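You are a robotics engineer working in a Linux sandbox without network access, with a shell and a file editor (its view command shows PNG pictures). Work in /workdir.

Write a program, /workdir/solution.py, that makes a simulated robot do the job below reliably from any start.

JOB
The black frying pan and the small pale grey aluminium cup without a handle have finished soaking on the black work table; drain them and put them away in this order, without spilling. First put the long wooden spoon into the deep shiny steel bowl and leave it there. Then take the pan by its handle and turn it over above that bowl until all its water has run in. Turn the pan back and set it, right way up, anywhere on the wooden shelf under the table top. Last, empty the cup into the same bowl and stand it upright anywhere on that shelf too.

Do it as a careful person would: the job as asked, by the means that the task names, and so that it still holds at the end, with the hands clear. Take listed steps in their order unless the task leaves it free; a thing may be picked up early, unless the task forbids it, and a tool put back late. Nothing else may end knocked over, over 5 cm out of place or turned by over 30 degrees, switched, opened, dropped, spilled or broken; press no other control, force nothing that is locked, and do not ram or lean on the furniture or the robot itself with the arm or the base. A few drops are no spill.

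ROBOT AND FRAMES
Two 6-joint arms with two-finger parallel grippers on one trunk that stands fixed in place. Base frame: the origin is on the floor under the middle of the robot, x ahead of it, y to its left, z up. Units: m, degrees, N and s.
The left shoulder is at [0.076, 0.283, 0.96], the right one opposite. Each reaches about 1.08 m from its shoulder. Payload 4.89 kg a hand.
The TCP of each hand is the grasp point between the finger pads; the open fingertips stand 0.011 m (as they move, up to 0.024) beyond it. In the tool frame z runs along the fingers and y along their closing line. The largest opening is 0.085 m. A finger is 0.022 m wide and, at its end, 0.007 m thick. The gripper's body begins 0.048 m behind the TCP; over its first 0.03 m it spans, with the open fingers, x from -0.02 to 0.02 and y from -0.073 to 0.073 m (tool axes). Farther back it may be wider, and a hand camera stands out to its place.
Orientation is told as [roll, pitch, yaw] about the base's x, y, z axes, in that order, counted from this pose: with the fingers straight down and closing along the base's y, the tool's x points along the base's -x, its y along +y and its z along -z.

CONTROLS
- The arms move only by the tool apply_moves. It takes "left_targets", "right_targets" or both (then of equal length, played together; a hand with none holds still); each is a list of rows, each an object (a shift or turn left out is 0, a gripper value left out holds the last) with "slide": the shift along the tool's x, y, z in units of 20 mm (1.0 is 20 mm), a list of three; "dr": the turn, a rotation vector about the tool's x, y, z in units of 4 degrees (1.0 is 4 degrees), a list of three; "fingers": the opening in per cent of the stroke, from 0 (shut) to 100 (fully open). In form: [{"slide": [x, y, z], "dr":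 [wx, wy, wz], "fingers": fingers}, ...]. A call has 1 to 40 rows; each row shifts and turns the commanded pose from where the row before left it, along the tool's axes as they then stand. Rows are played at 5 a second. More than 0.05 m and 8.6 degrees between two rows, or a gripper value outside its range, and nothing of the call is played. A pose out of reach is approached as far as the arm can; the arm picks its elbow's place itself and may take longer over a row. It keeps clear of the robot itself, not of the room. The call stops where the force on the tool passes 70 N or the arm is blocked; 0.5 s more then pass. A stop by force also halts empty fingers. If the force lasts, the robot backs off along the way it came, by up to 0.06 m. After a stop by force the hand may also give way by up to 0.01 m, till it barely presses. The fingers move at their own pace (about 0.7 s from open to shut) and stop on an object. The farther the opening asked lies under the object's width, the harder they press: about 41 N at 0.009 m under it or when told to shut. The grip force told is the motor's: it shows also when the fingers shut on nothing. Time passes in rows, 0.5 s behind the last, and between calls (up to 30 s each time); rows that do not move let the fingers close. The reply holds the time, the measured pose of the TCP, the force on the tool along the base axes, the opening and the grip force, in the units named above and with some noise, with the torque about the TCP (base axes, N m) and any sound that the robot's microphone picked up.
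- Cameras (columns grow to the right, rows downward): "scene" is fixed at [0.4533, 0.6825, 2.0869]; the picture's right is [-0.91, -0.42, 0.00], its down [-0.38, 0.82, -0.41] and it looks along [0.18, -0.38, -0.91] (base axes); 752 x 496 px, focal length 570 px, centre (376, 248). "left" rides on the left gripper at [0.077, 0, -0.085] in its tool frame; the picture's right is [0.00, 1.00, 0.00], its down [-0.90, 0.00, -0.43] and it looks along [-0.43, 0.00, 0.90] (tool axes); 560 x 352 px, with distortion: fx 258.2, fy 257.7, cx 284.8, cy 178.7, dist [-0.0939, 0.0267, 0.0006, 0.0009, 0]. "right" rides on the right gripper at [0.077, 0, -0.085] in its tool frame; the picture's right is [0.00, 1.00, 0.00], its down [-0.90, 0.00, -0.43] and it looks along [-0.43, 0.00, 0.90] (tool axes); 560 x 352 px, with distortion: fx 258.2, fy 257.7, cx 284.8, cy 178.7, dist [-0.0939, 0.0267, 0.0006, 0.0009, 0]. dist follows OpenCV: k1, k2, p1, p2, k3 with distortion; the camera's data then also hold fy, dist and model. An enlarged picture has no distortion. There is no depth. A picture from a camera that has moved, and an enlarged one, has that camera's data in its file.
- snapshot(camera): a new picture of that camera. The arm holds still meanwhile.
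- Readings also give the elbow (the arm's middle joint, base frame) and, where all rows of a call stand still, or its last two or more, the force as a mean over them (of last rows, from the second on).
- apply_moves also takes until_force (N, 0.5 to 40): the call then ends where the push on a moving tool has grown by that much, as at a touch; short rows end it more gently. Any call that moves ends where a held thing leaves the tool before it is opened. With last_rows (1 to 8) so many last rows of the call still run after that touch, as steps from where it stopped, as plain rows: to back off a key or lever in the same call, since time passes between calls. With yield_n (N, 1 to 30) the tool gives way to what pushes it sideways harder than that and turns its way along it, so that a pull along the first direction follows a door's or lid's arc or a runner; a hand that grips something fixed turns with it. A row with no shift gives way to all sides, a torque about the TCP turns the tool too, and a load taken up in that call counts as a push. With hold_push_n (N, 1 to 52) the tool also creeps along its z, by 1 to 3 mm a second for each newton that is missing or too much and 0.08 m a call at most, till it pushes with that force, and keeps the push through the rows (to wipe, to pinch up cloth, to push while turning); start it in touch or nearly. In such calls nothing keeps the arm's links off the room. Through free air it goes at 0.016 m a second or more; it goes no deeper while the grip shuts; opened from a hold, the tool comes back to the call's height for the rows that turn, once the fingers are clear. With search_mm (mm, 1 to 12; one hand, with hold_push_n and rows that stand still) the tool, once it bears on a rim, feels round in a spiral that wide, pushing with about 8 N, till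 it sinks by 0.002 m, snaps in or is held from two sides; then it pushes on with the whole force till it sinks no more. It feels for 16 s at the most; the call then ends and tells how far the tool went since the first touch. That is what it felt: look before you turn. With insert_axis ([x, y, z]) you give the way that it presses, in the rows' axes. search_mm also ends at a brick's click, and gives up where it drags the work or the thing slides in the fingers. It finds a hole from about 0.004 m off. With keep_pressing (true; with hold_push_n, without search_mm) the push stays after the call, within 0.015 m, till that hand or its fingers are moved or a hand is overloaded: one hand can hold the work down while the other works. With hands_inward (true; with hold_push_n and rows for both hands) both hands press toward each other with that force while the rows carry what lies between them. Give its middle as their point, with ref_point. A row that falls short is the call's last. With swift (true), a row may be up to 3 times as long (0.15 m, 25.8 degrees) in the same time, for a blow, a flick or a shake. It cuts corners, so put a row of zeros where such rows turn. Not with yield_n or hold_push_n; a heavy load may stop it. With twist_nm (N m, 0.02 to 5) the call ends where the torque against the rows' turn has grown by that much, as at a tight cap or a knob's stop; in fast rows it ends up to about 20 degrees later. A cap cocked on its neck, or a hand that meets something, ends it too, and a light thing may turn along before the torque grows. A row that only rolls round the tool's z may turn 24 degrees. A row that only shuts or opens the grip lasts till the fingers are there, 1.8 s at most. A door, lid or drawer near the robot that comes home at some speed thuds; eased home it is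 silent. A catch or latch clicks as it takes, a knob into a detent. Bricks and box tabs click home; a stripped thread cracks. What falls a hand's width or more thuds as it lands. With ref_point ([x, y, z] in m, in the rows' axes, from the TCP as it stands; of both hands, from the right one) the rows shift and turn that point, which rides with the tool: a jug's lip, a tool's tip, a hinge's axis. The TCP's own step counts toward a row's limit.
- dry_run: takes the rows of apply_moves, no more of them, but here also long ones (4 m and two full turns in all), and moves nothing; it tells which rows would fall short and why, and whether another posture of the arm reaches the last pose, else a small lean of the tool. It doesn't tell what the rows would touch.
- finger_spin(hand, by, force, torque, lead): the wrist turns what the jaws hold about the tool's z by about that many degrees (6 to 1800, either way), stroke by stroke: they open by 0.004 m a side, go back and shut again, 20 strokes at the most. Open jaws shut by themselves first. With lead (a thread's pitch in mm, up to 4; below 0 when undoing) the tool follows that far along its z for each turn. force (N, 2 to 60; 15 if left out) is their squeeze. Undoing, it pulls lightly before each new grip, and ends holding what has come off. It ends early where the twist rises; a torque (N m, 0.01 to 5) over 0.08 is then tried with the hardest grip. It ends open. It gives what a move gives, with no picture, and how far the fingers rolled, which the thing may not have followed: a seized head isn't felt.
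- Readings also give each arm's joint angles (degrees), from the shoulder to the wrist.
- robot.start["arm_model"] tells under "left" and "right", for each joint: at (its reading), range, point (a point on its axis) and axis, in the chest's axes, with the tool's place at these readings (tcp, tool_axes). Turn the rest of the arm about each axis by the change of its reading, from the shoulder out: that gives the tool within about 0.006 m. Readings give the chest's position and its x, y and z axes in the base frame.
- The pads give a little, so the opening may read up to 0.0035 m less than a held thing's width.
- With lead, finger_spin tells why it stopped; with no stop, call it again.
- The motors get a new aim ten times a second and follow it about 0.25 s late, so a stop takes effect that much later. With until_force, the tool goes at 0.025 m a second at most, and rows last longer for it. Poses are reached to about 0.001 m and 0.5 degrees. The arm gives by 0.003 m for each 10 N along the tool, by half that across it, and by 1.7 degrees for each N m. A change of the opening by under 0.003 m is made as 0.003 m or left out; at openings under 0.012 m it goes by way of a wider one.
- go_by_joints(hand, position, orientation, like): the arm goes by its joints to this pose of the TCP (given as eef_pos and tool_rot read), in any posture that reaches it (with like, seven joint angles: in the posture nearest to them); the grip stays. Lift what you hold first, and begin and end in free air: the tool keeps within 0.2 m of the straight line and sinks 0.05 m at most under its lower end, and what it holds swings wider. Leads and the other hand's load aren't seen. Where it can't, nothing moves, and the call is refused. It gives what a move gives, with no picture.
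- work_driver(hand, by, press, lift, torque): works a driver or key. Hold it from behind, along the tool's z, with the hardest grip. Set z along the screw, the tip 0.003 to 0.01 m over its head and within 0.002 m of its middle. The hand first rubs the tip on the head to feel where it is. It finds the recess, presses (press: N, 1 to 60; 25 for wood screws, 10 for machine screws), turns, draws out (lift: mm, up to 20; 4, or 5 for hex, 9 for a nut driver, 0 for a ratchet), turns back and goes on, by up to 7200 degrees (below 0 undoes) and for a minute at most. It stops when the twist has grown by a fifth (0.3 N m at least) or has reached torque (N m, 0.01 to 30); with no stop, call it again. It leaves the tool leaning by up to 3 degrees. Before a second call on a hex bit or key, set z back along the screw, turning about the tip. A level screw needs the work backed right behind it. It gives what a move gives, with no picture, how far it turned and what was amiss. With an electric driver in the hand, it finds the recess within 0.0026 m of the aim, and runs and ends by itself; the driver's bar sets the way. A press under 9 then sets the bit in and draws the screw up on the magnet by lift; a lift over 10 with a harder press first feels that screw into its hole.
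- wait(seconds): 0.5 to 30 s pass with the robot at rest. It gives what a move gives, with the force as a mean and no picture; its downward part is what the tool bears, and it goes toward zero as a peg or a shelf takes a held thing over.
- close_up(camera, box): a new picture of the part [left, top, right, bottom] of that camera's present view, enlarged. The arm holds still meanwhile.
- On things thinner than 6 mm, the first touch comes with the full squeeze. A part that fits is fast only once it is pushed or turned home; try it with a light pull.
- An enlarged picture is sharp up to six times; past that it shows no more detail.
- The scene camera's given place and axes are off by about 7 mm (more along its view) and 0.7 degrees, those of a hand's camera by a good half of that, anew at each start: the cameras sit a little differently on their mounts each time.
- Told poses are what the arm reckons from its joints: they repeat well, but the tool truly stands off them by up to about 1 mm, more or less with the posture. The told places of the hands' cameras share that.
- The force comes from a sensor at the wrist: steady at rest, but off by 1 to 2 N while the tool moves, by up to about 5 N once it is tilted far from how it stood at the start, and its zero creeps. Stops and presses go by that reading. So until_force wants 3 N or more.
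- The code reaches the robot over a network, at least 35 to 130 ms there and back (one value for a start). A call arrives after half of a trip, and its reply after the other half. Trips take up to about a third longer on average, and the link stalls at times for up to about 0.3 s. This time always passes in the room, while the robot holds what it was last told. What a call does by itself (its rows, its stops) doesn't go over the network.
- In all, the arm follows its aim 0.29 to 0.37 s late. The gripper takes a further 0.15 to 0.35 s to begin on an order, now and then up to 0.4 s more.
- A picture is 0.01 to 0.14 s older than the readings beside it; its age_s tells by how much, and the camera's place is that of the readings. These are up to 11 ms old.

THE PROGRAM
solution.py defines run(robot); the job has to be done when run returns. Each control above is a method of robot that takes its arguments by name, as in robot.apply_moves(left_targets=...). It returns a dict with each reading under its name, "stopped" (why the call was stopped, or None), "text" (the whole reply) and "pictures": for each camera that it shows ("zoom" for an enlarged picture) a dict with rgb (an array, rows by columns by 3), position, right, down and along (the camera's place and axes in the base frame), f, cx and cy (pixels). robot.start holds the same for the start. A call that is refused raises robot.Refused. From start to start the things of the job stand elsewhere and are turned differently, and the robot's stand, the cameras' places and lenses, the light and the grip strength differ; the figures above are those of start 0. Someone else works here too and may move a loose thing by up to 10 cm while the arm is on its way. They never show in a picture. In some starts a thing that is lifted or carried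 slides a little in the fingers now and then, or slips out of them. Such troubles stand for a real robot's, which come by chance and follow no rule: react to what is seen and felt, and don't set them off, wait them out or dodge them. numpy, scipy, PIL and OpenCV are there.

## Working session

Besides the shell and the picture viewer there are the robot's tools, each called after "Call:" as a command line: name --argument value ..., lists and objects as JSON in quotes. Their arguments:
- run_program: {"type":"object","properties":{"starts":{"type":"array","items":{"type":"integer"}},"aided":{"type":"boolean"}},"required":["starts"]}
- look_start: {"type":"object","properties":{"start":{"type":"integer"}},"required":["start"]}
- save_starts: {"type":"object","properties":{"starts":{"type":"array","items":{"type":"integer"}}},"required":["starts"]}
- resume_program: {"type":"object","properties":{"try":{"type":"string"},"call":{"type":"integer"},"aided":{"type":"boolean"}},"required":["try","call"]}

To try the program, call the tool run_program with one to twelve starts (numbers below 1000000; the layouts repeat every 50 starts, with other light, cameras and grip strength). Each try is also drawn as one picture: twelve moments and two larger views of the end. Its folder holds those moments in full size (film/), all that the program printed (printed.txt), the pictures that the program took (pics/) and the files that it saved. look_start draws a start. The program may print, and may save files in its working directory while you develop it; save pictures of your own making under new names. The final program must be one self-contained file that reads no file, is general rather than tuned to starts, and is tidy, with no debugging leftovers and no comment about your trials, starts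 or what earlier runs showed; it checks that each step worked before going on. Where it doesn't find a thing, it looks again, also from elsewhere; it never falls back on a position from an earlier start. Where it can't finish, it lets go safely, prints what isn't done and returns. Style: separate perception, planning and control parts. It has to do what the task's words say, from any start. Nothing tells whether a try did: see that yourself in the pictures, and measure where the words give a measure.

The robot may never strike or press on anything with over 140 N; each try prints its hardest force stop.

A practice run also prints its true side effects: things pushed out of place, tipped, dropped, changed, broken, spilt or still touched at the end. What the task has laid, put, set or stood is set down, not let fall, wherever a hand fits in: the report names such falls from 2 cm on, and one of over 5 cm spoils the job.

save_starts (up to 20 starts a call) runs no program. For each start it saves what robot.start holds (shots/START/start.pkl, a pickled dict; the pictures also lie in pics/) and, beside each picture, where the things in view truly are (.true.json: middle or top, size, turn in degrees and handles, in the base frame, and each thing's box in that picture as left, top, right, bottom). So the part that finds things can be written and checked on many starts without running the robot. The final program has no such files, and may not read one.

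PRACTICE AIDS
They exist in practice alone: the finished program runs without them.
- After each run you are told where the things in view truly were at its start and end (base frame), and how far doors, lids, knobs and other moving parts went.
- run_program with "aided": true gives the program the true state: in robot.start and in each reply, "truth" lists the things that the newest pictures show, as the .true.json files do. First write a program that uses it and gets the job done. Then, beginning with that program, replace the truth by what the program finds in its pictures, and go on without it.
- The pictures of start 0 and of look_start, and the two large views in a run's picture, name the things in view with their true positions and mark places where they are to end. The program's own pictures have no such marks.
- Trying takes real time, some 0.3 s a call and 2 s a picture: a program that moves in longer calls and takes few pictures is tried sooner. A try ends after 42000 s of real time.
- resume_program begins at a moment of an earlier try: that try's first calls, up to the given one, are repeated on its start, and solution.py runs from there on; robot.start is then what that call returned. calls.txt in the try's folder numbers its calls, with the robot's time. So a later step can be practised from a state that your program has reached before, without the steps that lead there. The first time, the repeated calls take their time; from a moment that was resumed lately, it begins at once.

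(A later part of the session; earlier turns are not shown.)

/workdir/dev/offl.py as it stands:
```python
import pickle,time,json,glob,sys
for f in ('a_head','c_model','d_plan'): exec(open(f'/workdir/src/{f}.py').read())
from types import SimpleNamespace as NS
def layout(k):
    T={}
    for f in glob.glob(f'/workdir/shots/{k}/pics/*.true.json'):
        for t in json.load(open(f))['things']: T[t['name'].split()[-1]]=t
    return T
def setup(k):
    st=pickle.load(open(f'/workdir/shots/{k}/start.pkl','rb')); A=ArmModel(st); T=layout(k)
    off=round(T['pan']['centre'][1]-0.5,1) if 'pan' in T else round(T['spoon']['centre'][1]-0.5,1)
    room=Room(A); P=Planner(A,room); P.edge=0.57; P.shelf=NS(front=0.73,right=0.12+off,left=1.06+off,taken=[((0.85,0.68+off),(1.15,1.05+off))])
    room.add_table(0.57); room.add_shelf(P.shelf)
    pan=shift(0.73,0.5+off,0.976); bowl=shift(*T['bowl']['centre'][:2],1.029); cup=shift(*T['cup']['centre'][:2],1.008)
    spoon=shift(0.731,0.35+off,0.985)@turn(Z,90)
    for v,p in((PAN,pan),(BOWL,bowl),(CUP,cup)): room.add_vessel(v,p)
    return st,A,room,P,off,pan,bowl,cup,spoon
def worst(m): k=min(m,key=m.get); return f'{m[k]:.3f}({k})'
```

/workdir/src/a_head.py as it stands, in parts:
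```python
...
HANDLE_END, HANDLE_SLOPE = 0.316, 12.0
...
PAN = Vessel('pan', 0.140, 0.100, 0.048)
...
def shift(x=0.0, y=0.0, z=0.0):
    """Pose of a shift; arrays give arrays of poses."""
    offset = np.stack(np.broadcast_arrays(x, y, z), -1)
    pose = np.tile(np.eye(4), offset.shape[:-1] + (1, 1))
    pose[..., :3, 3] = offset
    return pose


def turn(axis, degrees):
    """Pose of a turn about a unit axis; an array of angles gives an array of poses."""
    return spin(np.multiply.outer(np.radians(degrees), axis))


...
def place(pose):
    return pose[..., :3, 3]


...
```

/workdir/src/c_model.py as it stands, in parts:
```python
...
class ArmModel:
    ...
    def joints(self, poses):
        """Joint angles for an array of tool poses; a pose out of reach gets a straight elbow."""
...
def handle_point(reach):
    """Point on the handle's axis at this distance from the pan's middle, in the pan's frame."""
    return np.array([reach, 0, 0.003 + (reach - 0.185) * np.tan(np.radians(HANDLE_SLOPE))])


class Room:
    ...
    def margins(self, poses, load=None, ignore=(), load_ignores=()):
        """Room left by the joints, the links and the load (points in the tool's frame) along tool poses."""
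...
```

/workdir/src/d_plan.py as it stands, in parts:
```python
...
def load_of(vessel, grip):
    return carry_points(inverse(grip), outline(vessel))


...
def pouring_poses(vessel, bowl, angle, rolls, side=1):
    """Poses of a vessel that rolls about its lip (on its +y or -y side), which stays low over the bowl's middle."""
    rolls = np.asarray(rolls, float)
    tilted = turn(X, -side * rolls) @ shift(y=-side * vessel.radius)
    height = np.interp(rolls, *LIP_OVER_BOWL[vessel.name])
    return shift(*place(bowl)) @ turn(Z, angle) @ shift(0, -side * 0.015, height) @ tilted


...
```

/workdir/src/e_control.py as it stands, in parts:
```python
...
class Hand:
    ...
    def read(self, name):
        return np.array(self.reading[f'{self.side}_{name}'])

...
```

```bash
cd /workdir; for d in runs/00[5-9]* runs/01[01]*; do echo == $d; cut -c1-200 $d/printed.txt | head -40; done
```

```text
== runs/005_start0
[{'name': 'wooden spoon', 'centre': [0.731, 0.5, 0.984], 'size': [0.299, 0.048, 0.016], 'yaw': -90.0, 'tilt': 12, 'foot_top_z': [0.969, 0.999], 'handles': [[0.732, 0.559, 0.983]]}, {'name': 'deep stee
t 3.5 left [0.7303, 0.5707, 1.0789] [0.0, 0.1, -90.0] err [-0.7  0.7 -1.1] [ 0.1  0.  -0. ] F [-0.7, 0.4, 1.0] T [-0.05, -0.11, 0.0] op 0.0431 0.1 q [-23.9, 25.4, 0.0, 68.0, 93.4, 90.1, -113.9] stop N
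t 5.3 left [0.7307, 0.5707, 0.9842] [0.0, 0.0, -90.0] err [-0.3  0.7 -0.8] [0. 0. 0.] F [-0.5, 0.5, 1.4] T [-0.07, -0.07, 0.01] op 0.0431 0.0 q [-23.9, 27.8, 0.0, 78.5, 106.3, 90.0, -113.9] stop None 
t 7.4 left [0.7306, 0.5707, 0.9845] [0.0, 0.0, -90.0] err [-0.4  0.7 -0.5] [0. 0. 0.] F [-0.7, 0.6, 1.6] T [-0.07, -0.11, 0.01] op 0.012 41.1 q [-23.9, 27.7, 0.0, 78.5, 106.3, 90.0, -113.9] stop None 
t 9.4 left [0.7311, 0.5696, 1.1493] [0.0, 0.1, -90.0] err [ 0.1 -0.4 -0.7] [ 0.1  0.  -0. ] F [0.2, 0.8, 0.4] T [-0.05, 0.02, 0.0] op 0.012 41.1 q [-23.8, 25.9, 0.0, 56.9, 82.8, 90.1, -113.8] stop Non
t 12.2 left [0.6787, 0.2641, 1.2432] [0.0, 48.0, -90.0] err [-0.3 -0.1 -0.3] [-0.  0.  0.] F [0.6, 0.2, -0.1] T [-0.05, 0.07, 0.06] op 0.012 41.2 q [17.5, 31.3, 0.0, 41.8, 54.7, 135.1, -64.8] stop Non
t 14.8 left [0.6783, 0.2642, 1.1236] [0.0, 48.0, -89.9] err [-0.7 -0.   0.1] [0.  0.  0.1] F [1.2, 0.6, 0.4] T [-0.14, 0.12, 0.12] op 0.012 40.4 q [17.5, 28.7, 0.0, 63.5, 73.7, 135.1, -64.7] stop None
t 17.2 left [0.6788, 0.2646, 1.0935] [0.0, 47.8, -89.9] err [-0.2  0.4  0. ] [-0.2 -0.   0.1] F [0.8, 0.8, 1.1] T [-0.19, 0.07, 0.08] op 0.0115 40.9 q [17.4, 29.0, 0.0, 67.4, 78.1, 135.0, -64.8] stop 
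t 19.3 left [0.6788, 0.2646, 1.0935] [0.0, 47.8, -89.9] err [-0.2  0.4  0. ] [-0.2 -0.   0.1] F [0.6, 0.8, 1.2] T [-0.22, 0.06, 0.07] op 0.0423 0.2 q [17.4, 29.0, 0.0, 67.4, 78.0, 135.0, -64.8] stop N
    wooden spoon [0.679, 0.214, 1.035] -90.0 44 [0.924, 1.145] {'handles': [[0.679, 0.258, 1.075]]}
    deep steel bowl [0.679, 0.142, 0.978] 112.0 0 [0.928, 1.029] {}
    frying pan [0.818, 0.5, 0.971] 0.0 0 [0.928, 1.014] {'handles': [[0.977, 0.5, 0.992]]}
    aluminium cup [0.671, -0.114, 0.968] -49.0 0 [0.928, 1.008] {}
    tea glass [0.88, 0.06, 0.969] -90.0 0 [0.928, 1.011] {}
    sour cherry [0.894, 0.578, 0.942] -90.0 0 [0.932, 0.952] {}
    sour cherry [0.917, 0.578, 0.942] -90.0 0 [0.932, 0.952] {}
    pomegranate half [0.95, -0.026, 0.947] -90.0 0 [0.932, 0.962] {}
    saucer [0.905, 0.59, 0.937] -90.0 0 [0.928, 0.947] {}
    sour cherry [0.894, 0.601, 0.942] -90.0 0 [0.932, 0.952] {}
    sour cherry [0.917, 0.601, 0.942] -90.0 0 [0.932, 0.952] {}
t 20.8 left [0.6787, 0.2049, 1.1469] [0.1, 47.8, -89.9] err [-0.3  0.1 -0.1] [-0.2 -0.1  0. ] F [0.5, 0.4, 0.2] T [-0.08, 0.06, 0.04] op 0.0423 0.0 q [22.0, 34.1, 0.0, 50.6, 62.3, 133.4, -58.9] stop N
    wooden spoon [0.679, 0.214, 1.035] -90.0 44 [0.924, 1.145] {'handles': [[0.679, 0.258, 1.075]]}
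    deep steel bowl [0.679, 0.142, 0.978] 112.0 0 [0.928, 1.029] {}
    frying pan [0.818, 0.5, 0.971] 0.0 0 [0.928, 1.014] {'handles': [[0.977, 0.5, 0.992]]}
    aluminium cup [0.671, -0.114, 0.968] -49.0 0 [0.928, 1.008] {}
    tea glass [0.88, 0.06, 0.969] -90.0 0 [0.928, 1.011] {}
    pomegranate half [0.95, -0.026, 0.947] -90.0 0 [0.932, 0.962] {}
    pomegranate plate [0.95, -0.06, 0.939] -90.0 0 [0.928, 0.951] {}
    pomegranate half [0.95, -0.094, 0.947] -90.0 0 [0.932, 0.962] {}
t 24.8 left [0.8495, 0.4999, 1.1204] [-0.2, -11.1, 0.2] err [-0.5 -0.1  0.4] [-0.2 -0.1  0.2] F [-0.3, 0.2, 0.1] T [-0.01, -0.07, 0.0] op 0.0512 0.0 q [-16.5, 35.4, 0.0, 49.7, 95.8, 86.8, -16.0] stop 
t 26.4 left [0.8998, 0.4999, 1.0306] [-0.1, -11.1, 0.1] err [-0.2 -0.1  0.6] [-0.1 -0.1  0.1] F [-0.8, -0.5, 0.9] T [0.08, -0.1, 0.02] op 0.0512 0.1 q [-15.5, 44.1, 0.0, 48.1, 102.9, 87.0, -15.1] stop
t 27.8 left [0.9093, 0.5002, 0.9751] [-0.1, -11.1, 0.1] err [-0.7  0.2  0.1] [-0.1 -0.1  0.1] F [-0.8, 0.4, 1.1] T [-0.03, -0.09, 0.0] op 0.0512 0.0 q [-15.3, 46.7, 0.0, 51.7, 109.1, 87.0, -14.9] stop
t 29.9 left [0.9095, 0.5003, 0.9753] [-0.1, -11.2, 0.1] err [-0.5  0.3  0.3] [-0.1 -0.2  0.1] F [-0.6, 0.2, 1.8] T [0.02, 0.05, -0.1] op 0.0241 41.0 q [-15.3, 46.7, 0.0, 51.6, 109.1, 87.0, -14.9] stop
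t 31.4 left [0.9093, 0.5002, 0.9855] [-0.1, -11.4, 0.1] err [-0.7  0.2  0.5] [-0.1 -0.4  0.1] F [-1.9, 0.0, -4.1] T [0.01, -0.22, 0.0] op 0.0241 40.7 q [-15.3, 46.4, 0.0, 50.9, 108.2, 87.0, -14.9] sto
    wooden spoon [0.679, 0.214, 1.035] -90.0 44 [0.924, 1.145] {'handles': [[0.679, 0.258, 1.075]]}
    deep steel bowl [0.679, 0.142, 0.978] 112.0 0 [0.928, 1.029] {}
    frying pan [0.818, 0.5, 0.978] 0.0 2 [0.926, 1.029] {'handles': [[0.977, 0.501, 1.005]]}
    aluminium cup [0.671, -0.114, 0.968] -49.0 0 [0.928, 1.008] {}
    sour cherry [0.917, 0.578, 0.942] -90.0 0 [0.932, 0.952] {}
    sour cherry [0.894, 0.578, 0.942] -90.0 0 [0.932, 0.952] {}
== runs/006_start0
t 24.8 left [0.7004, 0.3994, 1.2507] [0.1, 0.1, -0.3] err [ 0.4 -0.6  0.7] [ 0.1  0.1 -0.3] F [-0.1, 0.3, 0.3] T [-0.03, -0.04, 0.01] op 0.0512 0.0 q [-10.1, 22.3, 0.0, 46.9, 69.0, 90.2, -10.4] stop N
t 28.2 left [0.7504, 0.4997, 1.2015] [0.0, 0.1, 90.0] err [ 0.4 -0.3  1.5] [-0.1 -0.  -0. ] F [-0.7, -0.2, 0.6] T [0.02, -0.1, 0.01] op 0.0512 0.1 q [-17.7, 29.1, 0.0, 44.3, 73.4, 89.9, 72.3] stop Non
t 31.6 left [0.8508, 0.4992, 1.121] [-0.1, 11.1, 180.0] err [ 0.8 -0.8  1. ] [ 0.1 -0.1  0. ] F [-0.6, 0.1, 1.0] T [0.0, -0.06, 0.0] op 0.0512 0.0 q [-16.4, 35.6, 0.0, 49.3, 95.6, 87.0, 163.9] stop No
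t 33.2 left [0.9008, 0.4997, 1.0316] [-0.1, 10.9, 179.9] err [ 0.8 -0.3  1.6] [ 0.1  0.1 -0.1] F [-0.4, 0.0, 1.2] T [0.01, -0.04, 0.01] op 0.0512 0.1 q [-15.4, 44.4, 0.0, 47.4, 102.3, 87.2, 164.8] sto
t 34.6 left [0.9105, 0.4999, 0.9779] [-0.1, 10.9, 179.9] err [ 0.5 -0.1  0.9] [ 0.1  0.1 -0.1] F [-0.1, -0.2, 1.2] T [0.05, 0.02, 0.0] op 0.0512 0.0 q [-15.2, 47.0, 0.0, 50.7, 108.2, 87.2, 165.0] stop
t 36.7 left [0.9104, 0.4998, 0.9782] [-0.1, 10.9, 179.9] err [ 0.4 -0.2  1.2] [ 0.1  0.1 -0.1] F [0.3, 0.6, 1.0] T [-0.35, -0.01, -0.04] op 0.0241 40.6 q [-15.2, 47.0, 0.0, 50.7, 108.2, 87.2, 165.0] s
t 38.5 left [0.861, 0.5301, 0.9823] [-0.1, 11.0, 179.9] err [1.  0.1 1.3] [ 0.1 -0.  -0.1] F [0.7, -0.8, -3.5] T [-0.03, -0.27, 0.2] op 0.0241 40.6 q [-18.4, 39.5, 0.0, 63.2, 113.2, 86.7, 161.9] stop 
    frying pan [0.769, 0.529, 0.974] 1.0 1 [0.927, 1.02] [[0.928, 0.531, 0.997]]
t 41.1 left [0.8498, 0.5581, 0.9822] [0.0, 7.8, 160.4] err [ 0.7 -0.3  1.2] [0.1 0.2 0.4] F [-0.6, -1.5, -3.9] T [0.03, -0.28, 0.37] op 0.0241 40.8 q [-21.1, 40.6, 0.0, 59.8, 106.3, 84.9, 139.5] stop 
    frying pan [0.762, 0.588, 0.974] -18.0 1 [0.927, 1.021] [[0.913, 0.538, 0.997]]
t 43.8 left [0.8079, 0.593, 0.9823] [0.4, -0.3, 135.2] err [0.6 0.3 1.3] [-0.1  0.5  0.2] F [-0.9, -1.0, -3.9] T [-0.17, -0.27, 0.37] op 0.0241 40.8 q [-23.0, 39.6, 0.0, 59.5, 98.6, 90.2, 112.1] stop 
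    frying pan [0.741, 0.657, 0.975] -44.0 1 [0.927, 1.023] [[0.856, 0.548, 0.999]]
t 47.2 left [0.6802, 0.5604, 0.9827] [0.5, -0.1, 90.2] err [0.2 0.4 1.7] [0.1 0.5 0.2] F [-1.6, 0.4, -2.2] T [-0.1, 0.04, 0.38] op 0.0241 41.0 q [-24.8, 21.3, 0.0, 88.2, 109.0, 90.3, 65.4] stop None [
    frying pan [0.678, 0.653, 0.975] -88.0 1 [0.927, 1.023] [[0.682, 0.494, 0.999]]
t 54.1 left [0.5241, 0.8314, 0.9832] [-0.1, 0.6, -29.6] err [-0.   1.4  2.2] [0.2 0.6 0.4] F [-0.4, 1.7, -3.3] T [0.02, -0.09, 0.37] op 0.0241 40.5 q [-53.8, 19.1, 0.0, 91.2, 110.1, 90.5, -83.5] stop 
    frying pan [0.606, 0.787, 0.975] 152.0 1 [0.927, 1.024] [[0.466, 0.863, 1.0]]
t 55.3 left [0.5239, 0.8319, 0.9806] [0.1, 0.2, -29.6] err [-0.2  1.9  3.6] [0.2 0.1 0.4] F [-1.4, 1.6, -2.1] T [0.01, -0.33, 0.33] op 0.0241 40.8 q [-54.0, 19.1, 0.0, 91.7, 110.8, 90.2, -83.6] stop N
t 57.3 left [0.5236, 0.8309, 0.9801] [0.1, 0.2, -30.1] err [-0.5  0.9  3.1] [ 0.2  0.1 -0.1] F [-1.1, 0.0, 0.7] T [0.0, -0.16, 0.01] op 0.0596 0.1 q [-54.0, 19.0, 0.0, 91.9, 111.0, 90.2, -84.1] stop N
t 58.9 left [0.524, 0.8307, 1.1334] [0.1, 0.2, -30.1] err [-0.1  0.7  2.4] [ 0.2  0.1 -0.1] F [-0.1, 0.6, 0.5] T [-0.08, -0.02, 0.01] op 0.0596 0.0 q [-53.9, 15.4, 0.0, 73.8, 89.3, 90.2, -84.0] stop N
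    frying pan [0.605, 0.787, 0.971] 152.0 0 [0.928, 1.014] [[0.464, 0.862, 0.992]]
[[-8.50114078e-01  1.65245437e-01  5.00000000e-01]
 [ 4.90813592e-01 -9.54044977e-02  8.66025404e-01]
 [ 1.90808995e-01  9.81627183e-01  1.09517169e-17]]
t 64.0 left [0.4452, 0.7133, 1.1296] [90.0, 10.9, -30.0] err [-0.3 -0.5 -0.4] [-0.1 -0.1 -0. ] F [0.9, 0.2, 0.1] T [0.03, -0.01, 0.02] op 0.0596 0.0 q [-46.5, -17.1, 0.0, 127.5, 20.4, -103.6, 79.1] st
t 65.5 left [0.4559, 0.7311, 0.9801] [90.1, 10.9, -29.9] err [0.4 0.  0.1] [ 0.  -0.1  0.1] F [1.5, -1.0, 0.1] T [0.0, 0.0, 0.18] op 0.0851 0.0 q [-47.4, 1.9, 0.0, 139.2, 51.2, -102.7, 79.0] stop None
    frying pan [0.605, 0.787, 0.971] 152.0 0 [0.928, 1.014] [[0.464, 0.862, 0.992]]
== runs/007_start0
t 67.6 left [0.4817, 0.7612, 0.9795] [89.7, 10.9, -28.1] err [ 0.5 -1.1 -0.4] [-0.3  0.1 -0. ] F [1.2, -0.7, -0.9] T [0.12, -0.07, 0.12] op 0.0512 0.0 q [-46.3, 7.3, 0.0, 132.8, 49.8, -105.7, 79.2] st
   mean F [0.86, -0.56, -0.87] T [0.12, -0.08, 0.08] op 0.0512 0.0
t 71.6 left [0.5172, 0.8291, 0.9787] [89.7, 10.9, -28.1] err [ 0.3 -0.3 -1.2] [-0.3  0.1 -0. ] F [0.8, -0.6, -0.6] T [0.07, -0.06, 0.05] op 0.0512 0.0 q [-49.5, 14.9, 0.0, 123.0, 47.6, -102.5, 79.2] s
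    frying pan [0.605, 0.787, 0.971] 152.0 0 [0.928, 1.014] [[0.464, 0.862, 0.992]]
t 73.9 left [0.5168, 0.8289, 0.9781] [89.6, 11.7, -28.1] err [-0.1 -0.5 -1.8] [-0.   0.8 -0. ] F [-0.4, -0.8, -0.6] T [0.07, 0.5, -0.09] op 0.0188 40.9 q [-49.5, 14.9, 0.0, 123.1, 47.6, -102.4, 78.4] 
   mean F [0.02, -0.66, -0.46] T [0.33, 0.42, 0.27] op 0.0188 40.5
t 76.9 left [0.5173, 0.8291, 0.9826] [89.6, 12.6, -28.1] err [ 0.4 -0.3 -2.3] [ 0.4  1.6 -0. ] F [0.9, -0.7, -8.3] T [0.57, 0.79, 0.0] op 0.0188 41.1 q [-49.5, 14.4, 0.0, 122.7, 46.7, -102.5, 77.5] st
   mean F [0.86, -0.93, -8.23] T [0.54, 0.79, -0.01] op 0.0188 40.6
    frying pan [0.605, 0.787, 0.974] 152.0 1 [0.927, 1.021] [[0.465, 0.863, 0.998]]
t 80.1 left [0.5177, 0.8291, 0.9874] [89.6, 12.9, -28.1] err [ 0.8 -0.3 -2.5] [ 0.5  1.9 -0. ] F [1.1, -0.8, -8.5] T [0.6, 1.01, 0.07] op 0.0193 40.5 q [-49.4, 13.9, 0.0, 122.4, 45.9, -102.6, 77.1] st
   mean F [0.95, -0.9, -8.64] T [0.61, 0.98, 0.07] op 0.0193 41.1
    frying pan [0.606, 0.787, 0.977] 152.0 2 [0.926, 1.028] [[0.466, 0.863, 1.004]]
t 84.0 left [0.5179, 0.8297, 0.999] [89.8, 11.3, -28.1] err [ 1.   0.3 -0.9] [-0.   0.4 -0.1] F [1.2, -0.7, -8.3] T [0.62, 1.11, 0.11] op 0.0207 40.3 q [-49.4, 12.7, 0.0, 121.8, 44.2, -102.6, 78.8] st
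   mean F [0.94, -1.13, -8.23] T [0.61, 1.1, 0.1] op 0.0207 41.3
    frying pan [0.606, 0.787, 0.985] 151.0 4 [0.923, 1.047] [[0.467, 0.863, 1.017]]
t 87.8 left [0.518, 0.8293, 1.0084] [89.9, 11.1, -28.0] err [ 1.1 -0.1 -1.5] [-0.   0.1  0. ] F [1.2, 0.0, -8.7] T [0.68, 1.11, 0.08] op 0.0216 40.6 q [-49.3, 11.7, 0.0, 121.3, 43.0, -102.7, 78.9] sto
   mean F [1.05, 0.05, -8.57] T [0.64, 1.09, 0.1] op 0.0216 40.9
    frying pan [0.605, 0.786, 0.991] 151.0 6 [0.92, 1.061] [[0.468, 0.862, 1.028]]
t 91.5 left [0.5177, 0.8296, 1.0178] [90.0, 11.1, -28.0] err [ 0.8  0.2 -2.1] [ 0.   0.1 -0. ] F [1.3, -0.5, -8.6] T [0.69, 1.08, 0.13] op 0.0224 40.4 q [-49.4, 10.6, 0.0, 120.8, 41.4, -102.6, 78.9] s
   mean F [1.06, -0.43, -8.49] T [0.72, 1.08, 0.13] op 0.0224 40.9
    frying pan [0.603, 0.784, 0.997] 149.0 9 [0.915, 1.08] [[0.469, 0.863, 1.04]]
t 98.3 left [0.5181, 0.829, 0.9785] [89.8, 11.0, -28.1] err [ 1.2 -0.4 -1.4] [-0.2  0.1 -0.1] F [-0.6, 0.1, -0.7] T [0.15, 0.82, -0.13] op 0.0193 40.9 q [-49.4, 15.0, 0.0, 122.9, 47.7, -102.5, 79.0] s
t 101.2 left [0.518, 0.8289, 0.9785] [89.8, 11.1, -28.0] err [ 1.1 -0.5 -1.4] [-0.1  0.2  0. ] F [1.4, -0.4, -0.2] T [0.05, -0.03, 0.1] op 0.0512 0.1 q [-49.3, 15.1, 0.0, 122.9, 47.8, -102.7, 78.9] st
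    frying pan [0.607, 0.782, 0.971] 150.0 0 [0.928, 1.014] [[0.468, 0.862, 0.992]]
t 102.9 left [0.4818, 0.7617, 0.9774] [89.8, 11.1, -28.0] err [ 0.6 -0.6 -2.5] [-0.1  0.2  0. ] F [0.8, 0.0, 0.6] T [-0.06, 0.05, 0.04] op 0.0512 0.0 q [-46.2, 7.8, 0.0, 132.9, 50.5, -105.8, 78.9] sto
t 104.5 left [0.4563, 0.7805, 0.9842] [86.2, 10.3, -48.2] err [ 1.  -1.  -1.9] [-0.  -0.   0.1] F [0.9, -1.6, -0.6] T [0.13, -0.09, 0.16] op 0.0512 0.1 q [-69.2, 0.1, 0.0, 136.6, 42.5, -63.3, 77.8] st
   mean F [0.83, -1.52, -0.63] T [0.13, -0.09, 0.14] op 0.0512 0.1
t 108.6 left [0.5126, 0.8315, 0.9783] [86.2, 10.3, -48.3] err [ 1.2 -1.1 -2.9] [-0. -0.  0.] F [0.7, -1.9, -0.7] T [0.12, -0.12, 0.19] op 0.0512 0.2 q [-63.4, 11.0, 0.0, 125.2, 42.2, -69.0, 78.3] stop
    frying pan [0.607, 0.782, 0.971] 150.0 0 [0.928, 1.014] [[0.468, 0.862, 0.992]]
t 110.7 left [0.5127, 0.8316, 0.9799] [86.0, 11.1, -48.3] err [ 1.3 -1.  -1.3] [0.4 0.7 0.1] F [-0.3, -1.3, 2.8] T [0.35, 0.39, -0.07] op 0.0188 40.9 q [-63.4, 10.8, 0.0, 125.1, 41.8, -69.1, 77.3] sto
   mean F [0.24, -0.97, 3.01] T [0.28, 0.36, 0.07] op 0.0188 40.9
t 113.8 left [0.5129, 0.832, 0.9824] [85.7, 11.6, -48.4] err [ 1.5 -0.6 -3.8] [0.6 1.2 0. ] F [1.3, -1.4, -7.5] T [0.59, 0.53, 0.08] op 0.0188 40.6 q [-63.3, 10.4, 0.0, 124.7, 40.7, -69.2, 76.8] stop 
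   mean F [1.18, -1.21, -7.52] T [0.58, 0.52, 0.1] op 0.0188 40.7
    frying pan [0.606, 0.783, 0.973] 150.0 1 [0.927, 1.018] [[0.469, 0.863, 0.995]]
t 116.9 left [0.5131, 0.8319, 0.9868] [85.5, 12.0, -48.5] err [ 1.7 -0.7 -4.4] [ 0.8  1.6 -0. ] F [1.3, -2.0, -8.4] T [0.68, 0.85, 0.16] op 0.0188 40.6 q [-63.3, 9.9, 0.0, 124.3, 39.5, -69.2, 76.3] st
   mean F [1.46, -1.81, -8.41] T [0.67, 0.83, 0.14] op 0.0188 40.8
    frying pan [0.607, 0.783, 0.976] 150.0 1 [0.927, 1.024] [[0.469, 0.863, 1.0]]
t 120.5 left [0.5129, 0.8324, 0.9981] [85.7, 10.7, -48.4] err [ 1.5 -0.2 -3.1] [-0.   0.6  0. ] F [0.7, 0.0, -8.5] T [0.75, 1.09, 0.01] op 0.0204 40.7 q [-63.4, 8.7, 0.0, 123.7, 37.9, -69.0, 77.6] sto
   mean F [1.11, -0.23, -8.69] T [0.75, 1.05, 0.02] op 0.0207 40.6
    frying pan [0.606, 0.783, 0.983] 150.0 4 [0.925, 1.041] [[0.469, 0.862, 1.014]]
== runs/008_start0
t 41.5 real 14.2 l [0.8705, 0.5193, 0.9774] [0.0, 10.9, -179.8] err [ 0.5 -0.7 -0.7] [-0.   0.1  0.2] F [0.5, 0.0, 0.7] T [-0.2, 0.18, 0.11] op 0.0241 40.7 q [-17, 41, 0, 62, 113, 87, 163] 
t 45.2 real 10.5 l [0.8603, 0.5603, 0.979] [0.1, 10.9, -179.4] err [0.3 0.3 0.9] [-0.1  0.1  0.6] F [0.2, -1.4, 0.6] T [-0.01, -0.17, 0.4] op 0.0241 40.6 q [-21, 40, 0, 62, 113, 86, 160] 
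t 49.0 real 11.0 l [0.8583, 0.5753, 0.9775] [0.1, 10.2, 172.0] err [ 0.1  0.4 -0.6] [-0.1 -0.2 -0. ] F [0.2, -1.2, 0.6] T [-0.14, -0.11, 0.31] op 0.0241 40.5 q [-22, 41, 0, 61, 111, 85, 150] 
t 52.8 real 11.1 l [0.8511, 0.5842, 0.9784] [-0.2, 8.1, 161.9] err [-0.1 -0.2  0.3] [ 0.2 -0.2 -0.1] F [-0.7, -1.4, -0.2] T [-0.23, -0.19, 0.35] op 0.0241 40.7 q [-23, 42, 0, 59, 107, 85, 139] 
t 56.7 real 11.1 l [0.8366, 0.5906, 0.9778] [0.1, 4.2, 150.1] err [ 0.7  0.6 -0.3] [-0.2 -0.1  0.1] F [-0.3, -1.2, -0.6] T [-0.13, -0.22, 0.26] op 0.0241 40.4 q [-23, 42, 0, 57, 102, 87, 127] 
t 60.5 real 10.6 l [0.807, 0.5931, 0.9783] [0.1, -0.1, 134.8] err [-0.3  0.4  0.2] [ 0.   0.1 -0.2] F [-0.4, -1.0, 0.4] T [-0.24, -0.13, 0.32] op 0.0241 40.9 q [-23, 39, 0, 61, 100, 90, 112] 
t 64.3 real 11.4 l [0.7553, 0.5777, 0.9784] [0.3, -0.2, 115.1] err [-0.8  0.8  0.3] [0.1 0.4 0.1] F [-1.4, -0.3, 0.6] T [-0.1, -0.04, 0.35] op 0.0241 40.0 q [-24, 32, 0, 73, 105, 90, 92] 
t 68.3 real 12.3 l [0.6797, 0.561, 0.9776] [0.0, -0.2, 89.8] err [-0.3  1.  -0.5] [ 0.2 -0.  -0.2] F [-1.8, 0.8, 0.6] T [-0.16, 0.08, 0.33] op 0.0241 40.8 q [-25, 21, 0, 89, 110, 90, 65] 
t 72.2 real 10.6 l [0.5906, 0.5848, 0.9776] [0.1, -0.1, 60.2] err [ 0.6  0.7 -0.5] [0.1 0.  0.2] F [-0.8, 1.5, 1.2] T [0.15, 0.14, 0.4] op 0.0241 40.9 q [-31, 11, 0, 103, 114, 90, 29] 
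t 75.9 real 10.1 l [0.5253, 0.6511, 0.9779] [-0.1, -0.3, 29.9] err [ 1.2  1.1 -0.2] [ 0.1 -0.3 -0.1] F [-1.0, 0.0, 1.4] T [0.29, 0.13, 0.32] op 0.0241 40.8 q [-41, 6, 0, 109, 115, 90, -12] 
t 79.8 real 10.1 l [0.501, 0.7403, 0.9778] [0.1, -0.1, 0.2] err [ 1.   0.3 -0.3] [ 0.1 -0.1  0.2] F [-0.6, 1.6, 0.8] T [0.17, -0.17, 0.51] op 0.0241 40.5 q [-50, 9, 0, 105, 114, 90, -50] 
    frying pan [0.595, 0.742, 0.972] -179.0 0 [0.928, 1.017] [[0.435, 0.739, 0.995]]
== runs/009_start0
t 82.2 real 7.4 l [0.501, 0.7401, 0.9777] [0.2, -0.1, -0.4] err [0.1 0.1 0. ] [ 0.1 -0.  -0.5] F [-0.4, -0.3, 1.3] T [0.05, -0.07, 0.01] op 0.0384 0.0 q [-50, 9, 0, 105, 114, 90, -51] 
t 83.8 real 5.5 l [0.501, 0.7402, 0.9776] [-0.3, -0.3, -0.4] err [ 0.1  0.2 -0.1] [-0.4 -0.2 -0.5] F [-0.2, -0.1, 1.2] T [0.02, -0.04, 0.01] op 0.0596 0.2 q [-50, 10, 0, 104, 114, 90, -51] 
t 85.4 real 4.8 l [0.5019, 0.7393, 1.108] [-0.3, 0.0, 0.1] err [ 0.9 -0.9  0.4] [0.  0.3 0.5] F [-0.4, -0.2, 0.4] T [0.03, -0.07, 0.0] op 0.0596 0.1 q [-50, 5, 0, 90, 95, 90, -50] 
    frying pan [0.594, 0.741, 0.971] -179.0 0 [0.928, 1.014] [[0.435, 0.739, 0.992]]
t 89.8 real 4.8 l [0.4941, 0.6771, 1.1206] [-81.2, -6.6, 127.5] err [-0.1  0.1 -0.1] [ 0. -0.  0.] F [0.4, -1.1, -0.8] T [0.16, -0.12, 0.09] op 0.0596 0.0 q [-53, -17, 0, 124, 7, -75, -99] 
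t 91.6 real 5.2 l [0.4943, 0.677, 0.9805] [-81.3, -6.6, 127.5] err [ 0.1 -0.  -0.2] [ 0.1 -0.1 -0. ] F [0.6, -0.5, 0.2] T [0.04, 0.0, 0.05] op 0.0515 0.1 q [-53, -5, 0, 138, 34, -75, -99] 
   mean F [0.82, -0.38, 0.15] T [0.05, 0.01, 0.05] op 0.0515 0.1
t 96.0 real 7.5 l [0.4932, 0.7371, 0.9808] [-81.2, -6.6, 127.6] err [0.1 0.1 0.1] [ 0.  -0.   0.1] F [1.3, -2.0, -0.5] T [0.17, -0.08, 0.22] op 0.0512 0.1 q [-61, 0, 0, 134, 34, -68, -100] 
    frying pan [0.594, 0.743, 0.971] -180.0 0 [0.928, 1.014] [[0.435, 0.743, 0.992]]
Traceback (most recent call last):
  File "solution.py", line 50, in run
    try: main(robot)
         ~~~~^^^^^^^
  File "solution.py", line 124, in main
    b.grip('left',32,1); b.grip('left',0,1); feel(b)
    ~~~~~~^^^^^^^^^^^^^
  File "solution.py", line 43, in grip
    def grip(s,h,f,n=3): return s.play(h,[s.cmd[h]]*n,f)
                                ~~~~~~^^^^^^^^^^^^^^^^^^
  File "solution.py", line 28, in play
    t0=time.time(); ts=s.last['t']
                       ~~~~~~^^^^^
KeyError: 't'
== runs/010_start0
t 97.4 real 3.0 l [0.4933, 0.7369, 0.9809] [-81.2, -6.7, 127.4] err [0.  0.  0.1] [ 0.1 -0.1 -0. ] F [0.3, -1.5, -0.9] T [0.16, -0.15, 0.12] op 0.0272 0.0 q [-61, 0, 0, 134, 34, -68, -100] 
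t 100.0 real 5.9 l [0.4932, 0.7369, 0.9805] [-80.4, -7.2, 127.3] err [-0.1  0.  -0.3] [-0.   0.9 -0. ] F [0.8, -1.3, -0.8] T [0.08, 0.46, 0.14] op 0.0196 40.6 q [-61, 0, 0, 133, 32, -68, -101] 
   mean F [1.1, -1.27, -1.02] T [0.01, 0.45, 0.12] op 0.0196 41.0
    frying pan [0.595, 0.743, 0.972] -180.0 0 [0.928, 1.017] [[0.436, 0.743, 0.995]]
t 104.6 real 6.7 l [0.4937, 0.7372, 0.9875] [-79.4, -7.5, 127.2] err [ 0.5  0.2 -1. ] [-0.4  1.8  0. ] F [0.4, -1.1, -9.3] T [0.07, 1.41, 0.07] op 0.0196 40.6 q [-61, -1, 0, 132, 29, -68, -102] 
   mean F [0.62, -1.13, -9.26] T [0.06, 1.43, 0.11] op 0.0199 40.6
    frying pan [0.595, 0.744, 0.977] -180.0 2 [0.926, 1.028] [[0.436, 0.744, 1.003]]
t 109.1 real 6.8 l [0.4926, 0.7362, 1.0014] [-83.4, -5.3, 127.8] err [-0.6 -0.8  0.9] [ 0.3 -2.7  0.2] F [0.8, -1.6, -8.5] T [-0.03, 1.43, 0.06] op 0.0199 40.4 q [-61, -3, 0, 134, 34, -67, -98] 
   mean F [0.66, -1.27, -9.32] T [0.05, 1.39, 0.1] op 0.0199 41.0
    frying pan [0.594, 0.743, 0.999] -180.0 3 [0.944, 1.053] [[0.434, 0.743, 1.013]]
t 113.7 real 90.7 l [0.4929, 0.7373, 1.0158] [-81.0, -6.6, 127.3] err [-0.3  0.3  0.3] [-0.1  0.  -0.1] F [1.3, -0.6, -9.1] T [0.06, 1.44, 0.08] op 0.0224 40.3 q [-61, -5, 0, 131, 26, -67, -100] 
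WOKE
== runs/011_start0
psi 40 alpha 0 q [-58.3, -0.3, 0.0, 133.1, 33.0, -73.6, -100.6]
   grip rot [-0.2  1.2  0.1] F [ 2.2 -0.1 -1. ] T [-0.07  0.83  0.12] op 0.0193 
   pitch 2 rot [-0.3  1.9  0. ] F [ 1.4  0.7 -5.1] T [ 0.01  0.27 -0.05] op 0.0193 
   pitch 4 rot [-0.2  3.   0.4] F [ 2.5  0.1 -2.8] T [-0.1  -0.34  0.07] op 0.0193 
   pitch 6 rot [-0.2  3.5  0.4] F [ 3.1  0.7 -0.3] T [-0.04 -1.16  0.08] op 0.0193 
   pitch 8 rot [0.  4.2 0.6] F [3.2 0.9 1.8] T [ 0.06 -1.76  0.12] op 0.0196 
   pitch 10 rot [-0.2  6.3  0.6] F [0.7 0.7 3.1] T [ 0.11 -1.9   0.22] op 0.0207 
   pitch 13 rot [-0.2  8.9  0.5] F [0.8 1.  3.8] T [ 0.17 -2.05  0.3 ] op 0.0224 
    frying pan [0.595, 0.742, 0.975] -179.0 1 [0.927, 1.024] [[0.436, 0.739, 1.0]]
   back rot [-0.2  1.3  0.2] F [ 1.   0.3 -6.1] T [-0.19  0.99  0.03] op 0.0193 
    frying pan [0.596, 0.741, 0.971] -179.0 0 [0.928, 1.014] [[0.436, 0.739, 0.992]]
psi 39 alpha -30 q [-64.0, 7.5, 0.0, 142.8, 70.1, -61.2, -116.4]
   grip rot [0.  0.9 0.4] F [0.9 2.  1.3] T [-0.17  0.69  0.39] op 0.0221 
   pitch 2 rot [0.  1.7 0. ] F [ 2.1  1.4 -3. ] T [-0.15  0.01  0.17] op 0.0221 
   pitch 4 rot [-0.3  2.5  0.1] F [0.2 0.5 0.1] T [-0.27 -0.59 -0.1 ] op 0.0221 
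   pitch 6 rot [-0.7  3.2  0. ] F [1.4 0.8 2.3] T [-0.35 -1.33 -0.07] op 0.0221 
   pitch 8 rot [-0.6  4.2 -0.1] F [2.6 1.7 4.6] T [-0.46 -2.   -0.08] op 0.0224 
   pitch 10 rot [-0.9  5.4  0.2] F [4.2 1.6 5.8] T [-0.46 -2.28  0.1 ] op 0.0227 
   pitch 13 rot [-0.6  7.8  0.6] F [2.7 2.3 7. ] T [-0.37 -2.85  0.41] op 0.0241 
    frying pan [0.596, 0.738, 0.976] 179.0 1 [0.926, 1.026] [[0.437, 0.74, 1.001]]
   back rot [-0.5  1.1  0.1] F [ 0.4  1.3 -4.6] T [-0.29  0.62  0.04] op 0.0221 
    frying pan [0.596, 0.738, 0.971] 179.0 0 [0.928, 1.014] [[0.437, 0.742, 0.992]]
psi 38 alpha -50 q [-70.1, 17.0, 0.0, 144.8, 96.7, -46.7, -120.9]
   grip rot [0.  0.4 0.5] F [0.7 3.4 0.4] T [-0.05  0.22  0.23] op 0.0235 
   pitch 2 rot [0.  1.2 0.3] F [ 2.4  1.8 -2.1] T [ 0.05 -0.19  0.09] op 0.0235 
   pitch 4 rot [0.1 1.8 0.1] F [4.4 1.3 0.1] T [-0.07 -0.99  0.25] op 0.0232 
   pitch 6 rot [-0.   2.5  0.2] F [2.9 2.4 3.1] T [ 0.   -1.85  0.2 ] op 0.0235 
   pitch 8 rot [-0.1  4.6 -0.8] F [ 0.6 -0.3  4.1] T [-0.21 -1.8  -0.35] op 0.0241 
WOKE
```

```bash
cd /workdir; cat > /tmp/t4.py <<'E'
exec(open('/workdir/dev/offl.py').read())
np.set_printoptions(suppress=True,precision=3,linewidth=200)
def grip_of(slant,rise,reach,depth=0.005):
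    handle = shift(*handle_point(reach)) @ turn(Y, -HANDLE_SLOPE)
    return handle @ turn(X, -rise) @ turn(Z, -slant) @ turn(Y, -90) @ turn(Z, -90) @ shift(z=-depth)
for k in (0,4,21):
  st,A,room,P,off,pan,bowl,cup,spoon=setup(k); print(k,place(bowl),place(cup))
  del room.obstacles['pan']
  for rise,side,top in((90,1,105),(90,-1,105),(0,1,135),(180,-1,135)):
    G=grip_of(35,rise,0.17)
    for fl in (False,True):
      A.flipped=fl; out=[]
      for a in range(-300,-59,20):
        m=room.margins(pouring_poses(PAN,bowl,a,np.linspace(0,top,12),side)@G,load_of(PAN,G),('pan',),('bowl',))
        if min(m.values())>0: out.append(f'{a}:{worst(m)}')
      print(' rise',rise,'side',side,'fl',fl,out)
A.flipped=False
st,A,room,P,off,pan,bowl,cup,spoon=setup(0)
G=grip_of(35,90,0.17)
for a in range(-280,-59,20):
    p=shift(0.68,0.7,0.976)@turn(Z,a)
    s=shift(0.865,0.48,0.473)@turn(Z,a)
    print(a,worst(room.margins((p@G)[None],ignore=('pan',))),A.joints((p@G)[None]).round(),worst(room.margins((s@G)[None],ignore=('pan',))),A.joints((s@G)[None]).round())
print(A.limits)
E
python3 /tmp/t4.py
```

```text
0 [0.679 0.142 1.029] [ 0.671 -0.114  1.008]
 rise 90 side 1 fl False ['-280:0.009(joints)', '-260:0.031(load/low things)', '-240:0.031(load/low things)', '-220:0.031(load/low things)', '-200:0.003(load/fore)']
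 rise 90 side 1 fl True ['-220:0.009(joints)', '-200:0.015(load/fore)']
 rise 90 side -1 fl False ['-240:0.062(joints)', '-220:0.026(joints)', '-180:0.035(hand/fore)', '-160:0.036(load/low things)', '-140:0.031(load/low things)']
 rise 90 side -1 fl True ['-180:0.023(joints)']
 rise 0 side 1 fl False ['-240:0.031(load/low things)', '-220:0.026(joints)', '-180:0.017(joints)', '-160:0.014(joints)']
 rise 0 side 1 fl True []
 rise 180 side -1 fl False ['-260:0.009(joints)', '-240:0.012(joints)', '-220:0.027(joints)', '-200:0.011(load/fore)', '-160:0.015(hand/fore)']
 rise 180 side -1 fl True ['-200:0.019(joints)']
4 [0.819 0.223 1.029] [ 0.677 -0.109  1.008]
 rise 90 side 1 fl False ['-220:0.002(load/tall things)', '-200:0.031(load/low things)']
 rise 90 side 1 fl True ['-200:0.025(joints)']
 rise 90 side -1 fl False ['-220:0.030(joints)', '-180:0.029(joints)', '-160:0.031(load/low things)', '-140:0.002(load/tall things)']
 rise 90 side -1 fl True ['-180:0.027(joints)']
 rise 0 side 1 fl False ['-220:0.002(load/tall things)', '-160:0.013(joints)']
 rise 0 side 1 fl True ['-180:0.014(hand/fore)']
 rise 180 side -1 fl False ['-220:0.027(joints)', '-200:0.019(joints)', '-160:0.002(joints)']
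 rise 180 side -1 fl True ['-200:0.011(joints)', '-180:0.012(hand/fore)']
21 [0.672 0.233 1.029] [ 0.629 -0.188  1.008]
 rise 90 side 1 fl False ['-260:0.025(joints)', '-240:0.031(load/low things)', '-220:0.031(load/low things)', '-200:0.024(load/fore)']
 rise 90 side 1 fl True ['-200:0.026(joints)']
 rise 90 side -1 fl False ['-240:0.073(hand/fore)', '-220:0.047(joints)', '-180:0.002(joints)', '-160:0.040(load/low things)', '-140:0.031(load/low things)', '-120:0.007(hand/fore)']
 rise 90 side -1 fl True ['-260:0.011(joints)', '-180:0.016(joints)']
 rise 0 side 1 fl False ['-240:0.031(load/low things)', '-220:0.031(load/low things)', '-200:0.012(joints)', '-140:0.013(hand/fore)']
 rise 0 side 1 fl True []
 rise 180 side -1 fl False ['-220:0.019(joints)', '-200:0.020(joints)', '-160:0.012(joints)']
 rise 180 side -1 fl True ['-180:0.002(joints)']
-280 -0.004(joints) [[-51.  73.   0.  34.  70.  22.]] -0.067(arm/shelf thing 0) [[-33. 106.   0.  74.  60.  38.]]
-260 0.065(joints) [[-57.  54.  35.  55.  62.  34.]] -0.046(arm/shelf thing 0) [[-37.  95.  31. 103.  53.  55.]]
-240 0.075(hand/fore) [[-62.  36.  69.  79.  55.  49.]] 0.029(arm/shelf thing 0) [[-40.  83.  67. 141.  48.  77.]]
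-220 0.074(hand/fore) [[-67.  21.  95. 101.  49.  68.]] 0.061(joints) [[-40.  82.  87. 178.  48. 104.]]
-200 0.073(hand/fore) [[-68.   8. 117. 127.  47.  92.]] 0.040(arm/table) [[-35.  85.  97. 210.  56. 134.]]
-180 0.061(joints) [[-65.  -1. 134. 154.  52. 123.]] 0.015(arm/table) [[-24.  88. 100. 228.  74. 162.]]
-160 0.038(joints) [[-52.  -3. 141. 176.  69. 156.]] 0.006(joints) [[  -9.   88.   96.  226.   97. -172.]]
-140 0.003(joints) [[ -31.    1.  138.  182.   96. -174.]] 0.034(arm/table) [[   2.   86.   87.  208.  117. -146.]]
-120 0.061(joints) [[ -16.   10.  126.  169.  118. -144.]] 0.007(arm/table) [[   9.   87.   72.  177.  129. -118.]]
-100 0.059(hand/fore) [[  -8.   19.  108.  143.  130. -114.]] -0.029(arm/right leg) [[ 10.  91.  47. 138. 133. -89.]]
-80 0.034(hand/fore) [[ -7.  30.  85. 112. 133. -86.]] -0.029(arm/right leg) [[  9. 109.   0.  92. 130. -65.]]
-60 -0.002(arm/low things) [[ -9.  45.  56.  82. 129. -62.]] -0.004(joints) [[  6. 106.   0.  77. 124. -45.]]
[[-170.  170.]
 [ -95.  112.]
 [   2.  164.]
 [ -66.  273.]
 [-170.  170.]
 [-175.  175.]]
```

```bash
cd /workdir; python3 - <<'E'
import cv2
a=[cv2.resize(cv2.imread(f'runs/015_start150/pics/{n}_zoom.png'),None,fx=1.6,fy=1.6,interpolation=cv2.INTER_CUBIC) for n in('045','057')]
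import numpy as np
im=np.hstack([cv2.rotate(x,cv2.ROTATE_180) for x in a]); im=(255*(im/255.)**0.55).astype(np.uint8); cv2.imwrite('v/m.jpg',im); print(im.shape)
E
```

```text
(560, 1792, 3)
```

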